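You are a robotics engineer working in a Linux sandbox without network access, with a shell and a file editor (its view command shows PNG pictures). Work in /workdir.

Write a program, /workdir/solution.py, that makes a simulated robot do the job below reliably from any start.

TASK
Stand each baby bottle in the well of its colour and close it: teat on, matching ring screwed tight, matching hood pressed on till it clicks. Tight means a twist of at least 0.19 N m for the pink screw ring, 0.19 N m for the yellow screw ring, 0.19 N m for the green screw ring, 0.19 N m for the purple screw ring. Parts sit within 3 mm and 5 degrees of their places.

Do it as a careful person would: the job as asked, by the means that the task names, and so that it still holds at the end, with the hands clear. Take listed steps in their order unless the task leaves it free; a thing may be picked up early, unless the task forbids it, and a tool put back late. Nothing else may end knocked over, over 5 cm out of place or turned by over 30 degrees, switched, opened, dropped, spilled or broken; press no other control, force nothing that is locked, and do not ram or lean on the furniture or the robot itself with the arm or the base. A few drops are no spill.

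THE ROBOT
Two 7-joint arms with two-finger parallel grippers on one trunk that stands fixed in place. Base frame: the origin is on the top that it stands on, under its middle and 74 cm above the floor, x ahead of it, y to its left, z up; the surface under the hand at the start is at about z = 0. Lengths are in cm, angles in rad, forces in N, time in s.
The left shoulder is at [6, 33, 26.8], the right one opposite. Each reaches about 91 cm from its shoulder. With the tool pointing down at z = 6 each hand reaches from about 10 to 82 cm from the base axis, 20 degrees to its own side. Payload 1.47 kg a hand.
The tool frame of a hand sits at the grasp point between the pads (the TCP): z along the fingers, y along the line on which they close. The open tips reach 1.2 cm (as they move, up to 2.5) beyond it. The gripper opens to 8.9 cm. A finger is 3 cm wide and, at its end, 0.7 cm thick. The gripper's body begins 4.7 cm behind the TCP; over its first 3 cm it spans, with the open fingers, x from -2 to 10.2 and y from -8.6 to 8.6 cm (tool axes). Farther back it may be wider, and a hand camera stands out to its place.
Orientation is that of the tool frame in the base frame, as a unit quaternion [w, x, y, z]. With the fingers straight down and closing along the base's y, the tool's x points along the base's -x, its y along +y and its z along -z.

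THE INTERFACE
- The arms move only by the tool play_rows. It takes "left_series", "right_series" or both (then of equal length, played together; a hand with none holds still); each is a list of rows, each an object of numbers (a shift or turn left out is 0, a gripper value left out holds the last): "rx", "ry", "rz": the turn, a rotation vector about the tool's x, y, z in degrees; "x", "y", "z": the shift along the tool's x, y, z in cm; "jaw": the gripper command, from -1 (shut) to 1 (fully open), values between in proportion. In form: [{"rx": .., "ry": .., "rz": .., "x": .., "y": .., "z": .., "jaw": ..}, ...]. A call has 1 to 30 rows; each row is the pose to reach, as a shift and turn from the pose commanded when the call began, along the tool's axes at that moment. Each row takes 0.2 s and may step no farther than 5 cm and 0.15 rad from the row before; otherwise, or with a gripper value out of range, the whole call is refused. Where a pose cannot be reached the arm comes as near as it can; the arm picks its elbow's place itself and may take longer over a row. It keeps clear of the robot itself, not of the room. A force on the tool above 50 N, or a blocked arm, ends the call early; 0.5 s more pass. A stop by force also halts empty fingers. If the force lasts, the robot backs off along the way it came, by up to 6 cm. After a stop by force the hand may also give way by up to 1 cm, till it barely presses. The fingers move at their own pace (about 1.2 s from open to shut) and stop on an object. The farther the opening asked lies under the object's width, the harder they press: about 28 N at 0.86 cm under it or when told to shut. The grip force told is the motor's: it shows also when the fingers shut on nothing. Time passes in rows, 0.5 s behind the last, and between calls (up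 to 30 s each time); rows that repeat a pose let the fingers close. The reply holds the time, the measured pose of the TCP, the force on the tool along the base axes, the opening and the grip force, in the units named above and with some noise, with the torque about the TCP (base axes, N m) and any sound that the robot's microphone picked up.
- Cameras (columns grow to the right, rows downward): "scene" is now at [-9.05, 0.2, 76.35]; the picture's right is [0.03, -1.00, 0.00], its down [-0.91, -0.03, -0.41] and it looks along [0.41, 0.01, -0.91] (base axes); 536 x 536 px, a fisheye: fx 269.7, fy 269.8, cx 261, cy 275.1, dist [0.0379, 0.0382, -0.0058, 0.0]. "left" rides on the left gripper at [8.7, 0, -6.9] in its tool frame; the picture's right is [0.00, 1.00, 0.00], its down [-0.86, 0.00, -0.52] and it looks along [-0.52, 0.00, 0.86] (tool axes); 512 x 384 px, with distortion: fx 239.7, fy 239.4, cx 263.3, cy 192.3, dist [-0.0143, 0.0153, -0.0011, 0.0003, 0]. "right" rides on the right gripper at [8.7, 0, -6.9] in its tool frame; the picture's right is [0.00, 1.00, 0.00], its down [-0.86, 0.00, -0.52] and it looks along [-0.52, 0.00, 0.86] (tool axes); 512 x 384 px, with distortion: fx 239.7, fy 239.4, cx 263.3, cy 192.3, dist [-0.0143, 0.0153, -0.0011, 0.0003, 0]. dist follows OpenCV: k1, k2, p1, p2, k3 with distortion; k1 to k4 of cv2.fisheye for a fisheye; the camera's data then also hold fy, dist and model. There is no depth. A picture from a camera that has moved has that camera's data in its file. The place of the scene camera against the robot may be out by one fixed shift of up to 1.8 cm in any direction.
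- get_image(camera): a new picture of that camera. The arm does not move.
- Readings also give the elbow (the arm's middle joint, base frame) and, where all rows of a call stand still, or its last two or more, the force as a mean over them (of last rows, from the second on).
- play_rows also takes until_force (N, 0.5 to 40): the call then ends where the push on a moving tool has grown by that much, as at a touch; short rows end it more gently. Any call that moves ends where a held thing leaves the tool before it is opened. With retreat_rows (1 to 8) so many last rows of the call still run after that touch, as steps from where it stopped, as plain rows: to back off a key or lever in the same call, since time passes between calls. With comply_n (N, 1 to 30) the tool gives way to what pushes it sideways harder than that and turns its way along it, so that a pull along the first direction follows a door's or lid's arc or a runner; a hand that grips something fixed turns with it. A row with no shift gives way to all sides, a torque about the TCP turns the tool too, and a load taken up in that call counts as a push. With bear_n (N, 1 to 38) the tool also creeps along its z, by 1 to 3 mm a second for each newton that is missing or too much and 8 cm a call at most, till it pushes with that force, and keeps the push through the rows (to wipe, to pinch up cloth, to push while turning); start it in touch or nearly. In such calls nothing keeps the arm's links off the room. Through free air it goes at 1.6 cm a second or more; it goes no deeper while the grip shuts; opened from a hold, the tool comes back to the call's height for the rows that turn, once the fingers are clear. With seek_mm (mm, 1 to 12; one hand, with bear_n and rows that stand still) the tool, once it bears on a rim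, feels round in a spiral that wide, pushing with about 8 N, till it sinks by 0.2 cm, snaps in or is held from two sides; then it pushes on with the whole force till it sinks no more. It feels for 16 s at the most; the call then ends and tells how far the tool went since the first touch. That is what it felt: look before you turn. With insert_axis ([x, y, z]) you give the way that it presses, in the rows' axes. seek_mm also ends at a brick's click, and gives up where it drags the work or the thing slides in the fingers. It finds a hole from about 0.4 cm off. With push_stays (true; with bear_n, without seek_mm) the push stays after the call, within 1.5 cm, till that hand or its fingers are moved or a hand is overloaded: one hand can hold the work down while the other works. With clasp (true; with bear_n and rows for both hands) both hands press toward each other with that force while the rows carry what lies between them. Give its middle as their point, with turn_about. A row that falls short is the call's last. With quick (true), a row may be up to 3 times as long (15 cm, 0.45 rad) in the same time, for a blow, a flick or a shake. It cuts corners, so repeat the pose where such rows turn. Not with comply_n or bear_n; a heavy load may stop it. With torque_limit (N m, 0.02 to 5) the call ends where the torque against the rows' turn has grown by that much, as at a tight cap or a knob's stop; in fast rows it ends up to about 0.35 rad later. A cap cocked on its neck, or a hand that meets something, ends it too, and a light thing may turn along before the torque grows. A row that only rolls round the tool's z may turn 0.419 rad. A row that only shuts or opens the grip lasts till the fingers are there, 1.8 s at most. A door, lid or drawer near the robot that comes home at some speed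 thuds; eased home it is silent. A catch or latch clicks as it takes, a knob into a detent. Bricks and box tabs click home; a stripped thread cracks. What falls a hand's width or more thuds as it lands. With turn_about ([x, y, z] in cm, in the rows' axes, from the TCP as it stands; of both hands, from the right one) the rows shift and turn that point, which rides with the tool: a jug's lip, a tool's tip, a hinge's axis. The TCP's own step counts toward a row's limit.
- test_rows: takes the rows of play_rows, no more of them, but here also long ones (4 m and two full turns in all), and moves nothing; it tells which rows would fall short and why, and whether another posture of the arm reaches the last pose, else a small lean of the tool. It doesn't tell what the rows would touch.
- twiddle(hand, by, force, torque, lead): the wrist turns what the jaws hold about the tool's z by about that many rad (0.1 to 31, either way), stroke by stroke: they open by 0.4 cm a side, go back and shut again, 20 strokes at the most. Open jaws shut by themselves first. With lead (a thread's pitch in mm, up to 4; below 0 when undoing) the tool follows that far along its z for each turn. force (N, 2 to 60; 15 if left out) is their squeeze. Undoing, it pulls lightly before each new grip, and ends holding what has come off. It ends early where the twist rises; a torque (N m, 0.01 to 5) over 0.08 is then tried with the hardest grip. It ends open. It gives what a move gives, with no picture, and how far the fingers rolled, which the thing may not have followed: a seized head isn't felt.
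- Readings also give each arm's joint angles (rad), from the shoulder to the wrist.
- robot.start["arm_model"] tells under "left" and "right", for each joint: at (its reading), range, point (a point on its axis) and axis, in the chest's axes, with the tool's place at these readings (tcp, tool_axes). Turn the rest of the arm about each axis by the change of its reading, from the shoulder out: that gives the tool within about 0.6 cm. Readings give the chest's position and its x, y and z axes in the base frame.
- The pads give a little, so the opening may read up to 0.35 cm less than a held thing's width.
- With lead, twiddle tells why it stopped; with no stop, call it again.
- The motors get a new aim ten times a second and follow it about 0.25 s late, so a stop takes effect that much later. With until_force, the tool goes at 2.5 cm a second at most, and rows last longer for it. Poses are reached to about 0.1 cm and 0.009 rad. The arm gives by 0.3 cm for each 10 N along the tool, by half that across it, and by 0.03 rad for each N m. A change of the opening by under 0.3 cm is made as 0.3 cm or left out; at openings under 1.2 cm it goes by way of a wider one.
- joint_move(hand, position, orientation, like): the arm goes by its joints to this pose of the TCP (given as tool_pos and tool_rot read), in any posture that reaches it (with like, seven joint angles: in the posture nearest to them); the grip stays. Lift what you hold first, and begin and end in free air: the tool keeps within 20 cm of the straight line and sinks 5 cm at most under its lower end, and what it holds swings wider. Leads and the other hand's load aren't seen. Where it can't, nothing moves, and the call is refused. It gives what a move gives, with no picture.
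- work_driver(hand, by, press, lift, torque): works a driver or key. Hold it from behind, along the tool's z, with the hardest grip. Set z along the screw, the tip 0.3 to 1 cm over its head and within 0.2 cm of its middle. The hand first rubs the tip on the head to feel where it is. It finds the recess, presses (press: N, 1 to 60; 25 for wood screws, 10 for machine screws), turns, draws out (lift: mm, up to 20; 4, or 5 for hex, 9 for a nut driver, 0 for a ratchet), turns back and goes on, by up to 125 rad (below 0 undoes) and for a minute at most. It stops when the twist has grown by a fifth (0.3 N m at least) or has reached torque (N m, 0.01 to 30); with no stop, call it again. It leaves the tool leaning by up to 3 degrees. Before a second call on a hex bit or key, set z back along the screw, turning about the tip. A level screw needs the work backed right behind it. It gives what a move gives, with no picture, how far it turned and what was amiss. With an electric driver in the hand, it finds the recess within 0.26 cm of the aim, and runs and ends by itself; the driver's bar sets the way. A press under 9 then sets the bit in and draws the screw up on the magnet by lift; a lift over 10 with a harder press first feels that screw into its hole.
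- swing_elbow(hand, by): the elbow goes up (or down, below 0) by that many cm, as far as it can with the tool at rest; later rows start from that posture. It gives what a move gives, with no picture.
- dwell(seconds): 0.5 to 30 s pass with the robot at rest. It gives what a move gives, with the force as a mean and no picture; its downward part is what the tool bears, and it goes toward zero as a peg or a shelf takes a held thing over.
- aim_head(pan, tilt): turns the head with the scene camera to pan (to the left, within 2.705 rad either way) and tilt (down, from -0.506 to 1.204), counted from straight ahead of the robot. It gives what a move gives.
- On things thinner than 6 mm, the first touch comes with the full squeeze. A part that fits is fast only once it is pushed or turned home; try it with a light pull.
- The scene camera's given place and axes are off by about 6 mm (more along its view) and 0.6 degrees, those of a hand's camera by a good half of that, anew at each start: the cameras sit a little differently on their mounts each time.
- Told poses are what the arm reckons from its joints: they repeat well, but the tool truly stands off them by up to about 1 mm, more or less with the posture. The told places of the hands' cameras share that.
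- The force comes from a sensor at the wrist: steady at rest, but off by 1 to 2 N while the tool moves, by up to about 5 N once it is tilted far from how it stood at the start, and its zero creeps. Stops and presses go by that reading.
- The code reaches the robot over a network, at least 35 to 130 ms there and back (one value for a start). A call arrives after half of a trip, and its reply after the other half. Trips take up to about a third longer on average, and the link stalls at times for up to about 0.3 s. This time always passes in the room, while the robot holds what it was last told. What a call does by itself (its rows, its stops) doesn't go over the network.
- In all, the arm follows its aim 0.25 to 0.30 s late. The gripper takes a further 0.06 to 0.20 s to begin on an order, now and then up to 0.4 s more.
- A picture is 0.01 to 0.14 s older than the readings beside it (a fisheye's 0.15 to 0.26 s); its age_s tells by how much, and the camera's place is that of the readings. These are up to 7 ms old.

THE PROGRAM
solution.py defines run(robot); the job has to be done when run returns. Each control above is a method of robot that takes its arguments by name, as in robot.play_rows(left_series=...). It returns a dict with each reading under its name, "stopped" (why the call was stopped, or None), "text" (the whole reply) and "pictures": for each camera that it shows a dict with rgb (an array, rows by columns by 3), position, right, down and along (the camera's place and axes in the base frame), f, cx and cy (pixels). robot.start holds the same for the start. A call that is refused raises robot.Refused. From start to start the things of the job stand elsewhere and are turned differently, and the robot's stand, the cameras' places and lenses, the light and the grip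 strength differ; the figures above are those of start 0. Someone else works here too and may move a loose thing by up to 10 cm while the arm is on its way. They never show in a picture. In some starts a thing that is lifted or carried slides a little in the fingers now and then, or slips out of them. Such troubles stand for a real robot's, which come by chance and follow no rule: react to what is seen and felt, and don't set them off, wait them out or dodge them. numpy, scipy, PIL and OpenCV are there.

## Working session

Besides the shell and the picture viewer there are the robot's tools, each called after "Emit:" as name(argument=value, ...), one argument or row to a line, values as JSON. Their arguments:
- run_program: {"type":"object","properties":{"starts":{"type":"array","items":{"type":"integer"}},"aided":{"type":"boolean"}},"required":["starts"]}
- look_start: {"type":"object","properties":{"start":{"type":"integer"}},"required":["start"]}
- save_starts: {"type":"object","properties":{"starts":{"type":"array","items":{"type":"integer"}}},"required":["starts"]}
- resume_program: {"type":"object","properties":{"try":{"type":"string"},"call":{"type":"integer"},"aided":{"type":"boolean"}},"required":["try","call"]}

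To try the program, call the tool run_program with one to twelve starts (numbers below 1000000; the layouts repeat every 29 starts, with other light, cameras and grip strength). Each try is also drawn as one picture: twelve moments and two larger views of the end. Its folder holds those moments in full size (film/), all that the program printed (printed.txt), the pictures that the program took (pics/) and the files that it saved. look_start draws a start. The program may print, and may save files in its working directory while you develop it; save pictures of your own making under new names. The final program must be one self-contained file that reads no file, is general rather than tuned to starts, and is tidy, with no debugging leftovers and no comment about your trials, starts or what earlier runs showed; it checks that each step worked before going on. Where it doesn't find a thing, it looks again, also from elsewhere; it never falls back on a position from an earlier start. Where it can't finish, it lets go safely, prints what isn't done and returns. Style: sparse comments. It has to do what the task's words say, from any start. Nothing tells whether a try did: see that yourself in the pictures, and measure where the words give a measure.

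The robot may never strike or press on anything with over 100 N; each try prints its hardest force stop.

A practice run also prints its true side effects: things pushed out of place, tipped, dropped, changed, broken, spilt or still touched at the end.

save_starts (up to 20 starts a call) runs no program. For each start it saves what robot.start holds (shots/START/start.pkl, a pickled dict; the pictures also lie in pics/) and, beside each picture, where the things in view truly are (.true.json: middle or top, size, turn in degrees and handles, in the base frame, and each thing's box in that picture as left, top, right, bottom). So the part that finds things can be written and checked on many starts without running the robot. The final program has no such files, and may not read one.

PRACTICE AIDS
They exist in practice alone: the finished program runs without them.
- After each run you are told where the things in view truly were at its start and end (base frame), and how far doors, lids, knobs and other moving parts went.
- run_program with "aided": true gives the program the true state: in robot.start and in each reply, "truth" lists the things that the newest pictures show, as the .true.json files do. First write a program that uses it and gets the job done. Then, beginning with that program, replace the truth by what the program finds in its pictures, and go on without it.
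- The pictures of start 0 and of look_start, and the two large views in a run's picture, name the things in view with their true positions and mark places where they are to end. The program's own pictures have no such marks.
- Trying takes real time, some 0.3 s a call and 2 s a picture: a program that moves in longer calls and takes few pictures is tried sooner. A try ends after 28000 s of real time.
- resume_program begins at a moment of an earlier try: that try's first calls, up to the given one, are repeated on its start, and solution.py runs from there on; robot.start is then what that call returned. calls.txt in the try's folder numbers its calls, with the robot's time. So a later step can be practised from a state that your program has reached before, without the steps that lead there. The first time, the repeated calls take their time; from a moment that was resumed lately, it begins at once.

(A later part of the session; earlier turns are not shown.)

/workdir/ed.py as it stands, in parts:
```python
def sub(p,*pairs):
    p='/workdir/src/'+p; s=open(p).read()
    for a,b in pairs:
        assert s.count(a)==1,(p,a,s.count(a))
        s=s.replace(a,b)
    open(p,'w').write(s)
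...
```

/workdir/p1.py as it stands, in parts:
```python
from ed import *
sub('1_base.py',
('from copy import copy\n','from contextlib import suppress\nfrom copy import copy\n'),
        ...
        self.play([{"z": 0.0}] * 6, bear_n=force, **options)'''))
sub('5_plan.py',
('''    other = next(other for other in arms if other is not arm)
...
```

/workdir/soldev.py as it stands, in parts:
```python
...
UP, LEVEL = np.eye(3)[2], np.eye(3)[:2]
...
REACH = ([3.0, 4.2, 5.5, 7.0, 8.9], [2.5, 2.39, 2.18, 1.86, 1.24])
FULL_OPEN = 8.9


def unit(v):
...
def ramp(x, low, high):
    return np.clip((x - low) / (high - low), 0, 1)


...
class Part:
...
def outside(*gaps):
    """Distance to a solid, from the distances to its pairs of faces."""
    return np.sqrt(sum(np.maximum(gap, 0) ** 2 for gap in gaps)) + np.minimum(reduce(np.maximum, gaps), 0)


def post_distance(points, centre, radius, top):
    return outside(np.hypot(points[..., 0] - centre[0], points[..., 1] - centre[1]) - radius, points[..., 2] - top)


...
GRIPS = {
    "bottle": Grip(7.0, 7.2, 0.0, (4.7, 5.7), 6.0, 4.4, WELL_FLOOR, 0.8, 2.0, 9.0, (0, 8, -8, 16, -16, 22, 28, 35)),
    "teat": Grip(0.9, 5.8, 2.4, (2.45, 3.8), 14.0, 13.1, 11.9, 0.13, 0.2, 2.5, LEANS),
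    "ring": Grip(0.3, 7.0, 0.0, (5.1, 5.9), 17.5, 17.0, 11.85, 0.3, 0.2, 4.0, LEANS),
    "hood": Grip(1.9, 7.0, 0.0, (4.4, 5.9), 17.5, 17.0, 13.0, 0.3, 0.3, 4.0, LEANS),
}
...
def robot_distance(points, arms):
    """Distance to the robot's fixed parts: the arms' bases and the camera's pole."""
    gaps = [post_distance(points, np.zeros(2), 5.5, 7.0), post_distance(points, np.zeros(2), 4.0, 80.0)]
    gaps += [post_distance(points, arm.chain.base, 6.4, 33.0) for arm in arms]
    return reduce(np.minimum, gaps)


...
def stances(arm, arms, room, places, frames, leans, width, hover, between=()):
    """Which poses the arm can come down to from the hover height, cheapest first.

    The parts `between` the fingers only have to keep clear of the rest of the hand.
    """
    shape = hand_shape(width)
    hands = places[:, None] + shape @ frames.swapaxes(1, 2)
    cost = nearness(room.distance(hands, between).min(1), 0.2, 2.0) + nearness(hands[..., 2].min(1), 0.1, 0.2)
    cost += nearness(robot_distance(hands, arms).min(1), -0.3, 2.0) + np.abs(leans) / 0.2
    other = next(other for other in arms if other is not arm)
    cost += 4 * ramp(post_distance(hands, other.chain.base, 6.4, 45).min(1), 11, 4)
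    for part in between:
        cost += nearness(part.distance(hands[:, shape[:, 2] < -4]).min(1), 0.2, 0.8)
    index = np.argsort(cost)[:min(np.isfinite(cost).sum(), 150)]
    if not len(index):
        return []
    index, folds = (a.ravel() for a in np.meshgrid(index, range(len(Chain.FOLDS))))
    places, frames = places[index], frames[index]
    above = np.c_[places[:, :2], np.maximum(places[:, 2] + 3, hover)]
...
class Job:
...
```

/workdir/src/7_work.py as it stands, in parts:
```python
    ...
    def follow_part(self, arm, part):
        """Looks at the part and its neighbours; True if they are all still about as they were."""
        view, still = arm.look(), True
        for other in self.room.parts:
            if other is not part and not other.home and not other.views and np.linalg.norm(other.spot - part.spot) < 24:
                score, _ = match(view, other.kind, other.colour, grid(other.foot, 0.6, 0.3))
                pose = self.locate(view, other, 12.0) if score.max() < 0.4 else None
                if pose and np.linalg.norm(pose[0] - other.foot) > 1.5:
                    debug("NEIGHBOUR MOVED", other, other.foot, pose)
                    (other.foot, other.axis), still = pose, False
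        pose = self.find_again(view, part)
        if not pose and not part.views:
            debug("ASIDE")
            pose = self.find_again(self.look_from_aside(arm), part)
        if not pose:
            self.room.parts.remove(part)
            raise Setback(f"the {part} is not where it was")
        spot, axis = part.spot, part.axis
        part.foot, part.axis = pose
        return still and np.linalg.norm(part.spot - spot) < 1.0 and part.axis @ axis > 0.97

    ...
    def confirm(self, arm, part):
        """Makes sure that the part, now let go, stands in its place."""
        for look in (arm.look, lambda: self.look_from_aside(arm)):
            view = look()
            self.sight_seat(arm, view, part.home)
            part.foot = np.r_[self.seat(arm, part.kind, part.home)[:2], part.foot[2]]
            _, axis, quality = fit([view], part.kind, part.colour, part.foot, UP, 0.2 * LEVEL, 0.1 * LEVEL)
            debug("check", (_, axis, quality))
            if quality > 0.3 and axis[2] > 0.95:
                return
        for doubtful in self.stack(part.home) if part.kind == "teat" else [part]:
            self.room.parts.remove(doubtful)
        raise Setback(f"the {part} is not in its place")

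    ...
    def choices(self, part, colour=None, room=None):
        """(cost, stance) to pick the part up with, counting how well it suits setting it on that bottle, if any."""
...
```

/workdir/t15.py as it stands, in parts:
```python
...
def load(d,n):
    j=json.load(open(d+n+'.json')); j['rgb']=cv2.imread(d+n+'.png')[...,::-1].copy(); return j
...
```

View /workdir/v/q.png

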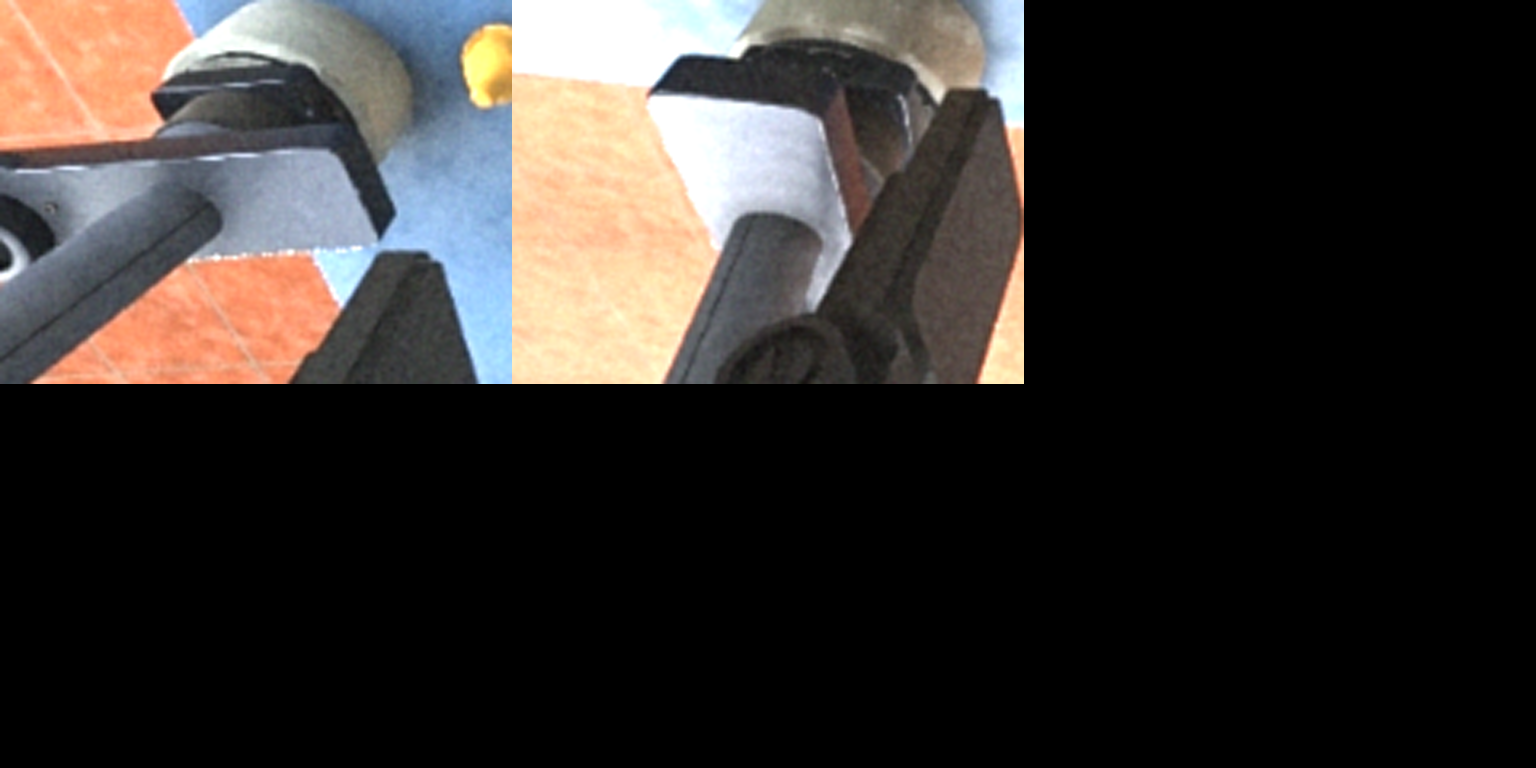

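```bash
cd /workdir && grep -l layouts.pkl *.py; python3 - <<'E'
import pickle
L=pickle.load(open('layouts.pkl','rb')); print(type(L),len(L)); k=list(L)[0] if isinstance(L,dict) else 0; print(k,str(L[k])[:900])
E
cat t8.py | head -40
```

```text
t8.py
t9.py
<class 'dict'> 29
0 {'things': [{'name': 'pink baby bottle', 'centre': [52.7, -27.6, 5.8], 'size': [5.4, 5.4, 11.6], 'yaw': 43.0, 'tilt': 0, 'foot_top_z': [0.0, 11.6], 'box': [197, 182, 244, 259]}, {'name': 'bottle teat', 'centre': [21.4, 38.7, 2.2], 'size': [4.2, 4.2, 4.3], 'yaw': -135.0, 'tilt': 0, 'foot_top_z': [0.0, 4.3]}, {'name': 'yellow baby bottle', 'centre': [32.6, 26.2, 5.8], 'size': [5.4, 5.4, 11.6], 'yaw': -28.0, 'tilt': 0, 'foot_top_z': [0.0, 11.6]}, {'name': 'bottle teat', 'centre': [18.7, -21.4, 2.2], 'size': [4.2, 4.2, 4.3], 'yaw': -134.0, 'tilt': 0, 'foot_top_z': [0.0, 4.3]}, {'name': 'green baby bottle', 'centre': [9.5, -11.4, 5.8], 'size': [5.4, 5.4, 11.6], 'yaw': 1.0, 'tilt': 0, 'foot_top_z': [0.0, 11.6]}, {'name': 'bottle teat', 'centre': [33.0, -10.7, 2.2], 'size': [4.2, 4.2, 4.3], 'yaw': -52.0, 'tilt': 0, 'foot_top_z': [0.0, 4.3], 'box': [340, 30, 378, 73]}, {'name': 'purple baby bott
from t7 import *
from cam import Cam
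class SV(View):
    def project(s,P):
        return Cam(s.picture).proj(P)
    def mask_hand(s): s.maps={k:np.float32(v) for k,v in s.colours.items()}
L={}
for s in range(29):
    p=loadpic(f'shots/{s}/pics/000_scene'); v=SV(p,None,0,white_gains([dict(rgb=p['rgb'][150:400,100:430])]),np.zeros(7))
    T={}
    for c in ['scene','left','right']:
        for t in json.load(open(f'shots/{s}/pics/000_{c}.true.json'))['things']: T[(t['name'],tuple(t['centre']))]=t
    T=list(T.values())
    # scene camera shift from the parts
    G=grid(np.zeros(3),2,.25); tot=0
    for t in T:
        k=t['name'].split()[-1]; c=t['name'].split()[0]
        if k in('ring','hood'): tot=tot+match(v,k,c,G+[*t['centre'][:2],0])[0]
    off=G[tot.argmax()]
    G=grid(np.array([26,10,4.]),(8,40),.5); sc=sum(match(v,"well",c,G+[0,8.7*(1.5-i),0])[0] for i,c in enumerate(COLOURS)); G=grid(G[sc.argmax()],(3,1.5),.25); best=(0,)
    for yaw in np.radians(np.arange(-12,12.1,1)):
        d=np.array([-np.sin(yaw),np.cos(yaw),0]); sc=sum(match(v,'well',c,G+d*8.7*(1.5-i))[0] for i,c in enumerate(COLOURS)) if abs(yaw)<1e-6 or best[0] or 1 else 0
        if sc.max()>best[0]: best=(sc.max(),G[sc.argmax()]-off,yaw)
        if s>=0 and False: break
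    lf=[(t['centre'][:2],t['yaw']) for t in T if t['name']=='leaflet']
    L[s]=dict(things=T,rack=best[1],yaw=best[2]); print(s,round(best[0],2),best[1][:2],round(np.degrees(best[2])),lf,flush=True)
pickle.dump(L,open('layouts.pkl','wb'))
```

```bash
cd /workdir && cp soldev.py solold.py && python3 - <<'E'
from ed import *
sub('5_plan.py',('''    """Distance to the robot's fixed parts: the arms' bases and the camera's pole."""
    gaps = [post_distance(points, np.zeros(2), 5.5, 7.0), post_distance(points, np.zeros(2), 4.0, 80.0)]
''','''    """Distance to the robot's fixed parts: the arms' bases and the camera's pole with its foot and plate."""
    gaps = [post_distance(points, np.zeros(2), 5.5, 7.0), post_distance(points, np.zeros(2), 4.0, 80.0),
            outside(*np.moveaxis(np.abs(points - [0, 0, 9.6]) - [7.2, 2.6, 1.1], -1, 0))]
'''),('''    other = next(other for other in arms if other is not arm)
''','''    sights = places[:, None] + np.linspace(CAMERA - UP * 5, UP * 2.5, 12) @ frames.swapaxes(1, 2)
    cost += 5 * ramp(robot_distance(sights, arms).min(1), 1.5, 0)
    other = next(other for other in arms if other is not arm)
'''))
sub('1_base.py',("FULL_OPEN = 8.9\n","FULL_OPEN = 8.9\nCAMERA = np.array([8.7, 0, -6.9])\n"))
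sub('7_work.py',('''        if not pose:
            self.room.parts.remove(part)
''','''        if not pose:
            arm.dead_ends.append((arm.place, arm.frame))
            self.room.parts.remove(part)
'''),("            if quality > 0.3 and axis[2] > 0.95:\n","            if quality > (0.25 if part.kind == \"bottle\" else 0.3) and axis[2] > 0.95:\n"))
E
./mk.sh && cp solution.py soldev.py && cp final_042.py solution.py
cat > t18.py <<'E'
import pickle,numpy as np,solold,soldev
L=pickle.load(open('layouts.pkl','rb'))
for s in range(29):
    st=pickle.load(open(f'shots/{s}/start.pkl','rb'))
    class R: start=st; Refused=KeyError
    res={}
    for S in (solold,soldev):
        S.debug=lambda *a:None
        j=S.Job(R()); y=round(L[s]['rack'][1]/5)*5
        j.room.wells={c:np.array([25.05,y+13.25-8.83*k,S.RACK_TOP]) for k,c in enumerate(S.COLOURS)}
        for a in j.arms: a.wells=j.room.wells
        parts=[S.Part(t['name'].split()[-1],None if 'teat' in t['name'] else t['name'].split()[0],np.r_[t['centre'][:2],0.]) for t in L[s]['things'] if t['name']!='leaflet']
        for p in parts:
            if np.hypot(*p.foot[:2])>16.5: continue
            order=list(S.GRIPS).index(p.kind)
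            out=[]
            for late in (0,1):
                j.room.parts=parts if not late else [q for q in parts if list(S.GRIPS).index(q.kind)>=order]+[S.Part(k,None,np.r_[w[:2],S.GRIPS[k].rests_at],home=c) for k in (('bottle',p.kind) if order else ()) for c,w in j.room.wells.items()]
                ch=j.choices(p); out.append((round(float(ch[0][0]),1),len(ch)) if ch else None)
            res.setdefault((str(p),tuple(p.foot[:2].tolist())),[]).append(out)
    for k,v in res.items(): print(s,k,v[0],'->',v[1],flush=True)
E
timeout 570 python3 t18.py
```

```text
0 ('green bottle', (9.5, -11.4)) [(1.2, 447), (1.2, 447)] -> [(1.2, 447), (1.2, 447)]
1 ('pink bottle', (11.1, -10.6)) [(0.8, 497), (0.8, 497)] -> [(0.8, 498), (0.8, 498)]
5 ('green ring', (8.7, -13.1)) [(2.0, 317), (2.0, 313)] -> [(2.0, 322), (2.0, 315)]
6 ('teat', (10.5, 0.6)) [(0.8, 446), (1.4, 328)] -> [(1.4, 333), (3.0, 215)]
6 ('green hood', (12.1, -10.5)) [(0.4, 448), (0.7, 438)] -> [(0.5, 448), (0.7, 439)]
8 ('green ring', (9.8, 8.1)) [(0.7, 440), (0.7, 419)] -> [(0.7, 416), (0.7, 386)]
9 ('yellow bottle', (8.3, 7.9)) [(0.9, 432), (0.9, 432)] -> [(1.2, 432), (1.2, 432)]
10 ('pink hood', (14.9, 7.0)) [(0.0, 501), (0.1, 360)] -> [(0.0, 511), (0.1, 311)]
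11 ('pink bottle', (12.9, 7.4)) [(0.0, 523), (0.0, 523)] -> [(0.0, 523), (0.0, 523)]
14 ('teat', (8.1, -9.9)) [(2.9, 278), (2.0, 375)] -> [(3.3, 276), (2.6, 341)]
15 ('green bottle', (10.4, 11.4)) [(1.2, 493), (1.2, 493)] -> [(1.2, 492), (1.2, 492)]
16 ('purple hood', (12.4, -10.1)) [(0.2, 447), (0.2, 450)] -> [(0.4, 455), (0.4, 457)]
17 ('teat', (10.4, -9.3)) [(1.0, 195), (0.5, 400)] -> [(1.6, 155), (0.8, 376)]
17 ('green ring', (11.9, 3.0)) [(0.0, 478), (0.0, 358)] -> [(1.4, 379), (1.5, 235)]
19 ('pink hood', (10.2, 3.4)) [(0.7, 463), (0.7, 351)] -> [(0.9, 347), (0.9, 239)]
21 ('purple hood', (10.0, -7.5)) [(0.7, 440), (0.7, 439)] -> [(0.7, 419), (0.7, 419)]
22 ('teat', (13.2, 4.0)) [(0.0, 482), (0.0, 449)] -> [(0.3, 484), (0.3, 365)]
24 ('teat', (10.2, 8.2)) [(0.7, 443), (0.7, 407)] -> [(0.7, 428), (0.7, 387)]
25 ('purple hood', (12.7, -10.1)) [(0.1, 448), (0.1, 448)] -> [(0.3, 456), (0.3, 455)]
26 ('teat', (5.1, -12.8)) [(2.4, 226), (2.4, 226)] -> [(2.6, 229), (2.6, 228)]
26 ('green ring', (10.5, 11.1)) [(1.0, 379), (1.3, 362)] -> [(1.5, 390), (1.5, 369)]
28 ('teat', (8.0, 12.6)) [(1.9, 295), (1.9, 295)] -> [(1.9, 295), (1.9, 295)]
```

```bash
cd /workdir && cmp solution.py final_042.py; cat tidy.py; python3 tidy.py; wc solution.py; diff final_042.py solution.py
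```

```text
"""Builds the final solution.py: the sources without the debug calls."""
import ast,glob,builtins,sys
src=''.join(open(f).read() for f in sorted(glob.glob('/workdir/src/[1-9]_*.py')))
drop=set()
for n in ast.walk(ast.parse(src)):
    if isinstance(n,ast.Expr) and isinstance(n.value,ast.Call) and getattr(n.value.func,'id','')=='debug': drop|=set(range(n.lineno,n.end_lineno+1))
out=''.join(l for i,l in enumerate(src.splitlines(True),1) if i not in drop)
out=out.replace('Refused as refusal:','Refused:')
t=ast.parse(out)
loads={n.id for n in ast.walk(t) if isinstance(n,ast.Name) and isinstance(n.ctx,ast.Load)}|{n.attr for n in ast.walk(t) if isinstance(n,ast.Attribute) and isinstance(n.ctx,ast.Load)}
defined=set(dir(builtins))
for n in ast.walk(t):
    if isinstance(n,(ast.FunctionDef,ast.ClassDef)):
        defined.add(n.name)
        if n.name not in loads and not n.name.startswith('__') and n.name!='run': print('unused',n.name)
    if isinstance(n,ast.alias):
        defined.add(n.asname or n.name)
        if (n.asname or n.name) not in loads: print('unused import',n.name)
    if isinstance(n,ast.arg): defined.add(n.arg)
    if isinstance(n,ast.ExceptHandler) and n.name: defined.add(n.name)
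    if isinstance(n,ast.Name) and isinstance(n.ctx,ast.Store):
        defined.add(n.id)
        if n.id not in loads and n.id!='_': print('unused name',n.id,n.lineno)
    if isinstance(n,ast.Attribute) and isinstance(n.ctx,ast.Store) and n.attr not in loads: print('unused attr',n.attr,n.lineno)
    if isinstance(n,ast.FunctionDef):
        names=[x for x in ast.walk(n) if isinstance(x,ast.Name)]
        used={x.id for x in names if isinstance(x.ctx,ast.Load)}
        for v in ({x.id for x in names if isinstance(x.ctx,ast.Store)}|{a.arg for a in n.args.args})-used-{'_','self'}: print('unused local',v,'in',n.name)
print('undefined',{n.id for n in ast.walk(t) if isinstance(n,ast.Name)}-defined)
print('long lines',[i for i,l in enumerate(out.splitlines(),1) if len(l)>124],'lines',out.count('\n'))
open('/workdir/solution.py','w').write(out.rstrip('\n')+'\n')
undefined set()
long lines [] lines 1779
 1779 10915 90157 solution.py
42a43
> CAMERA = np.array([8.7, 0, -6.9])
136a138
>         maps["dark"] = ramp(val / (cv2.dilate(val, np.ones((21, 21))) + 1), 0.72, 0.52) * (1 - maps["table"])
159a162,167
>     def lenient(self, colour):
>         """The same view with all that is dark counted as this colour, for a bottle's band in the shade."""
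>         view = copy(self)
>         view.maps = {**self.maps, tone(colour): np.maximum(self.maps[tone(colour)], self.maps["dark"])}
>         return view
> 
874,875c882,884
<     """Distance to the robot's fixed parts: the arms' bases and the camera's pole."""
<     gaps = [post_distance(points, np.zeros(2), 5.5, 7.0), post_distance(points, np.zeros(2), 4.0, 80.0)]
---
>     """Distance to the robot's fixed parts: the arms' bases and the camera's pole with its foot and plate."""
>     gaps = [post_distance(points, np.zeros(2), 5.5, 7.0), post_distance(points, np.zeros(2), 4.0, 80.0),
>             outside(*np.moveaxis(np.abs(points - [0, 0, 9.6]) - [7.2, 2.6, 1.1], -1, 0))]
893a903,904
>     sights = places[:, None] + np.linspace(CAMERA - UP * 5, UP * 2.5, 12) @ frames.swapaxes(1, 2)
>     cost += 5 * ramp(robot_distance(sights, arms).min(1), 1.5, 0)
1234a1246,1252
>     def find_again(self, view, part):
>         """The part's foot and axis, whether it has stayed or has been moved; None if the view doesn't show it."""
>         pose = self.reconsider(view, part) if part.views else self.locate(view, part) or self.locate(view, part, 13.0)
>         if not pose and part.kind == "bottle" and part.upright:
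>             return self.locate(view.lenient(part.colour), part)
>         return pose
> 
1257c1275
<         pose = self.reconsider(view, part) if part.views else self.locate(view, part) or self.locate(view, part, 13.0)
---
>         pose = self.find_again(view, part)
1259,1260c1277
<             view = self.look_from_aside(arm)
<             pose = self.locate(view, part) or self.locate(view, part, 13.0)
---
>             pose = self.find_again(self.look_from_aside(arm), part)
1261a1279
>             arm.dead_ends.append((arm.place, arm.frame))
1316c1334
<             if quality > 0.3 and axis[2] > 0.95:
---
>             if quality > (0.25 if part.kind == "bottle" else 0.3) and axis[2] > 0.95:
```

```bash
cd /workdir && cp solution.py final_046.py && cp -r src src_v8 && ls
```

```text
ba.py
ba2.py
cam.py
data.py
ds.py
e1.py
e2.py
e3.py
e4.py
e5.py
e6.py
e7.py
e8.py
ed.py
ev.py
final_037.py
final_042.py
final_046.py
ih.py
layouts.pkl
lg.py
lib0.py
m21.pkl
m21b.pkl
mk.sh
mont.py
new1.txt
new2.txt
nt.sh
obs.pkl
old1.txt
old2.txt
p1.py
pics
pix.pkl
q1.py
q10.py
q11.py
q12.pkl
q12.py
q2.py
q3.py
q4.py
q5.py
q6.py
q7.py
q8.py
q9.py
runs
shots
sn.sh
soldev.py
solold.py
solution.py
solution_dev021.py
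src
src_v2
src_v3
src_v4
src_v5
src_v6
src_v7
src_v8
start0
summ.py
t1.py
t10.py
t11.py
t12.py
t13.py
t14.py
t15.py
t16.py
t17.py
t18.py
t2.py
t3.py
t4.py
t5.py
t6.py
t7.py
t8.py
t9.py
tidy.py
v
vt.py
x1.py
x3.py
x4.py
x5.py
```

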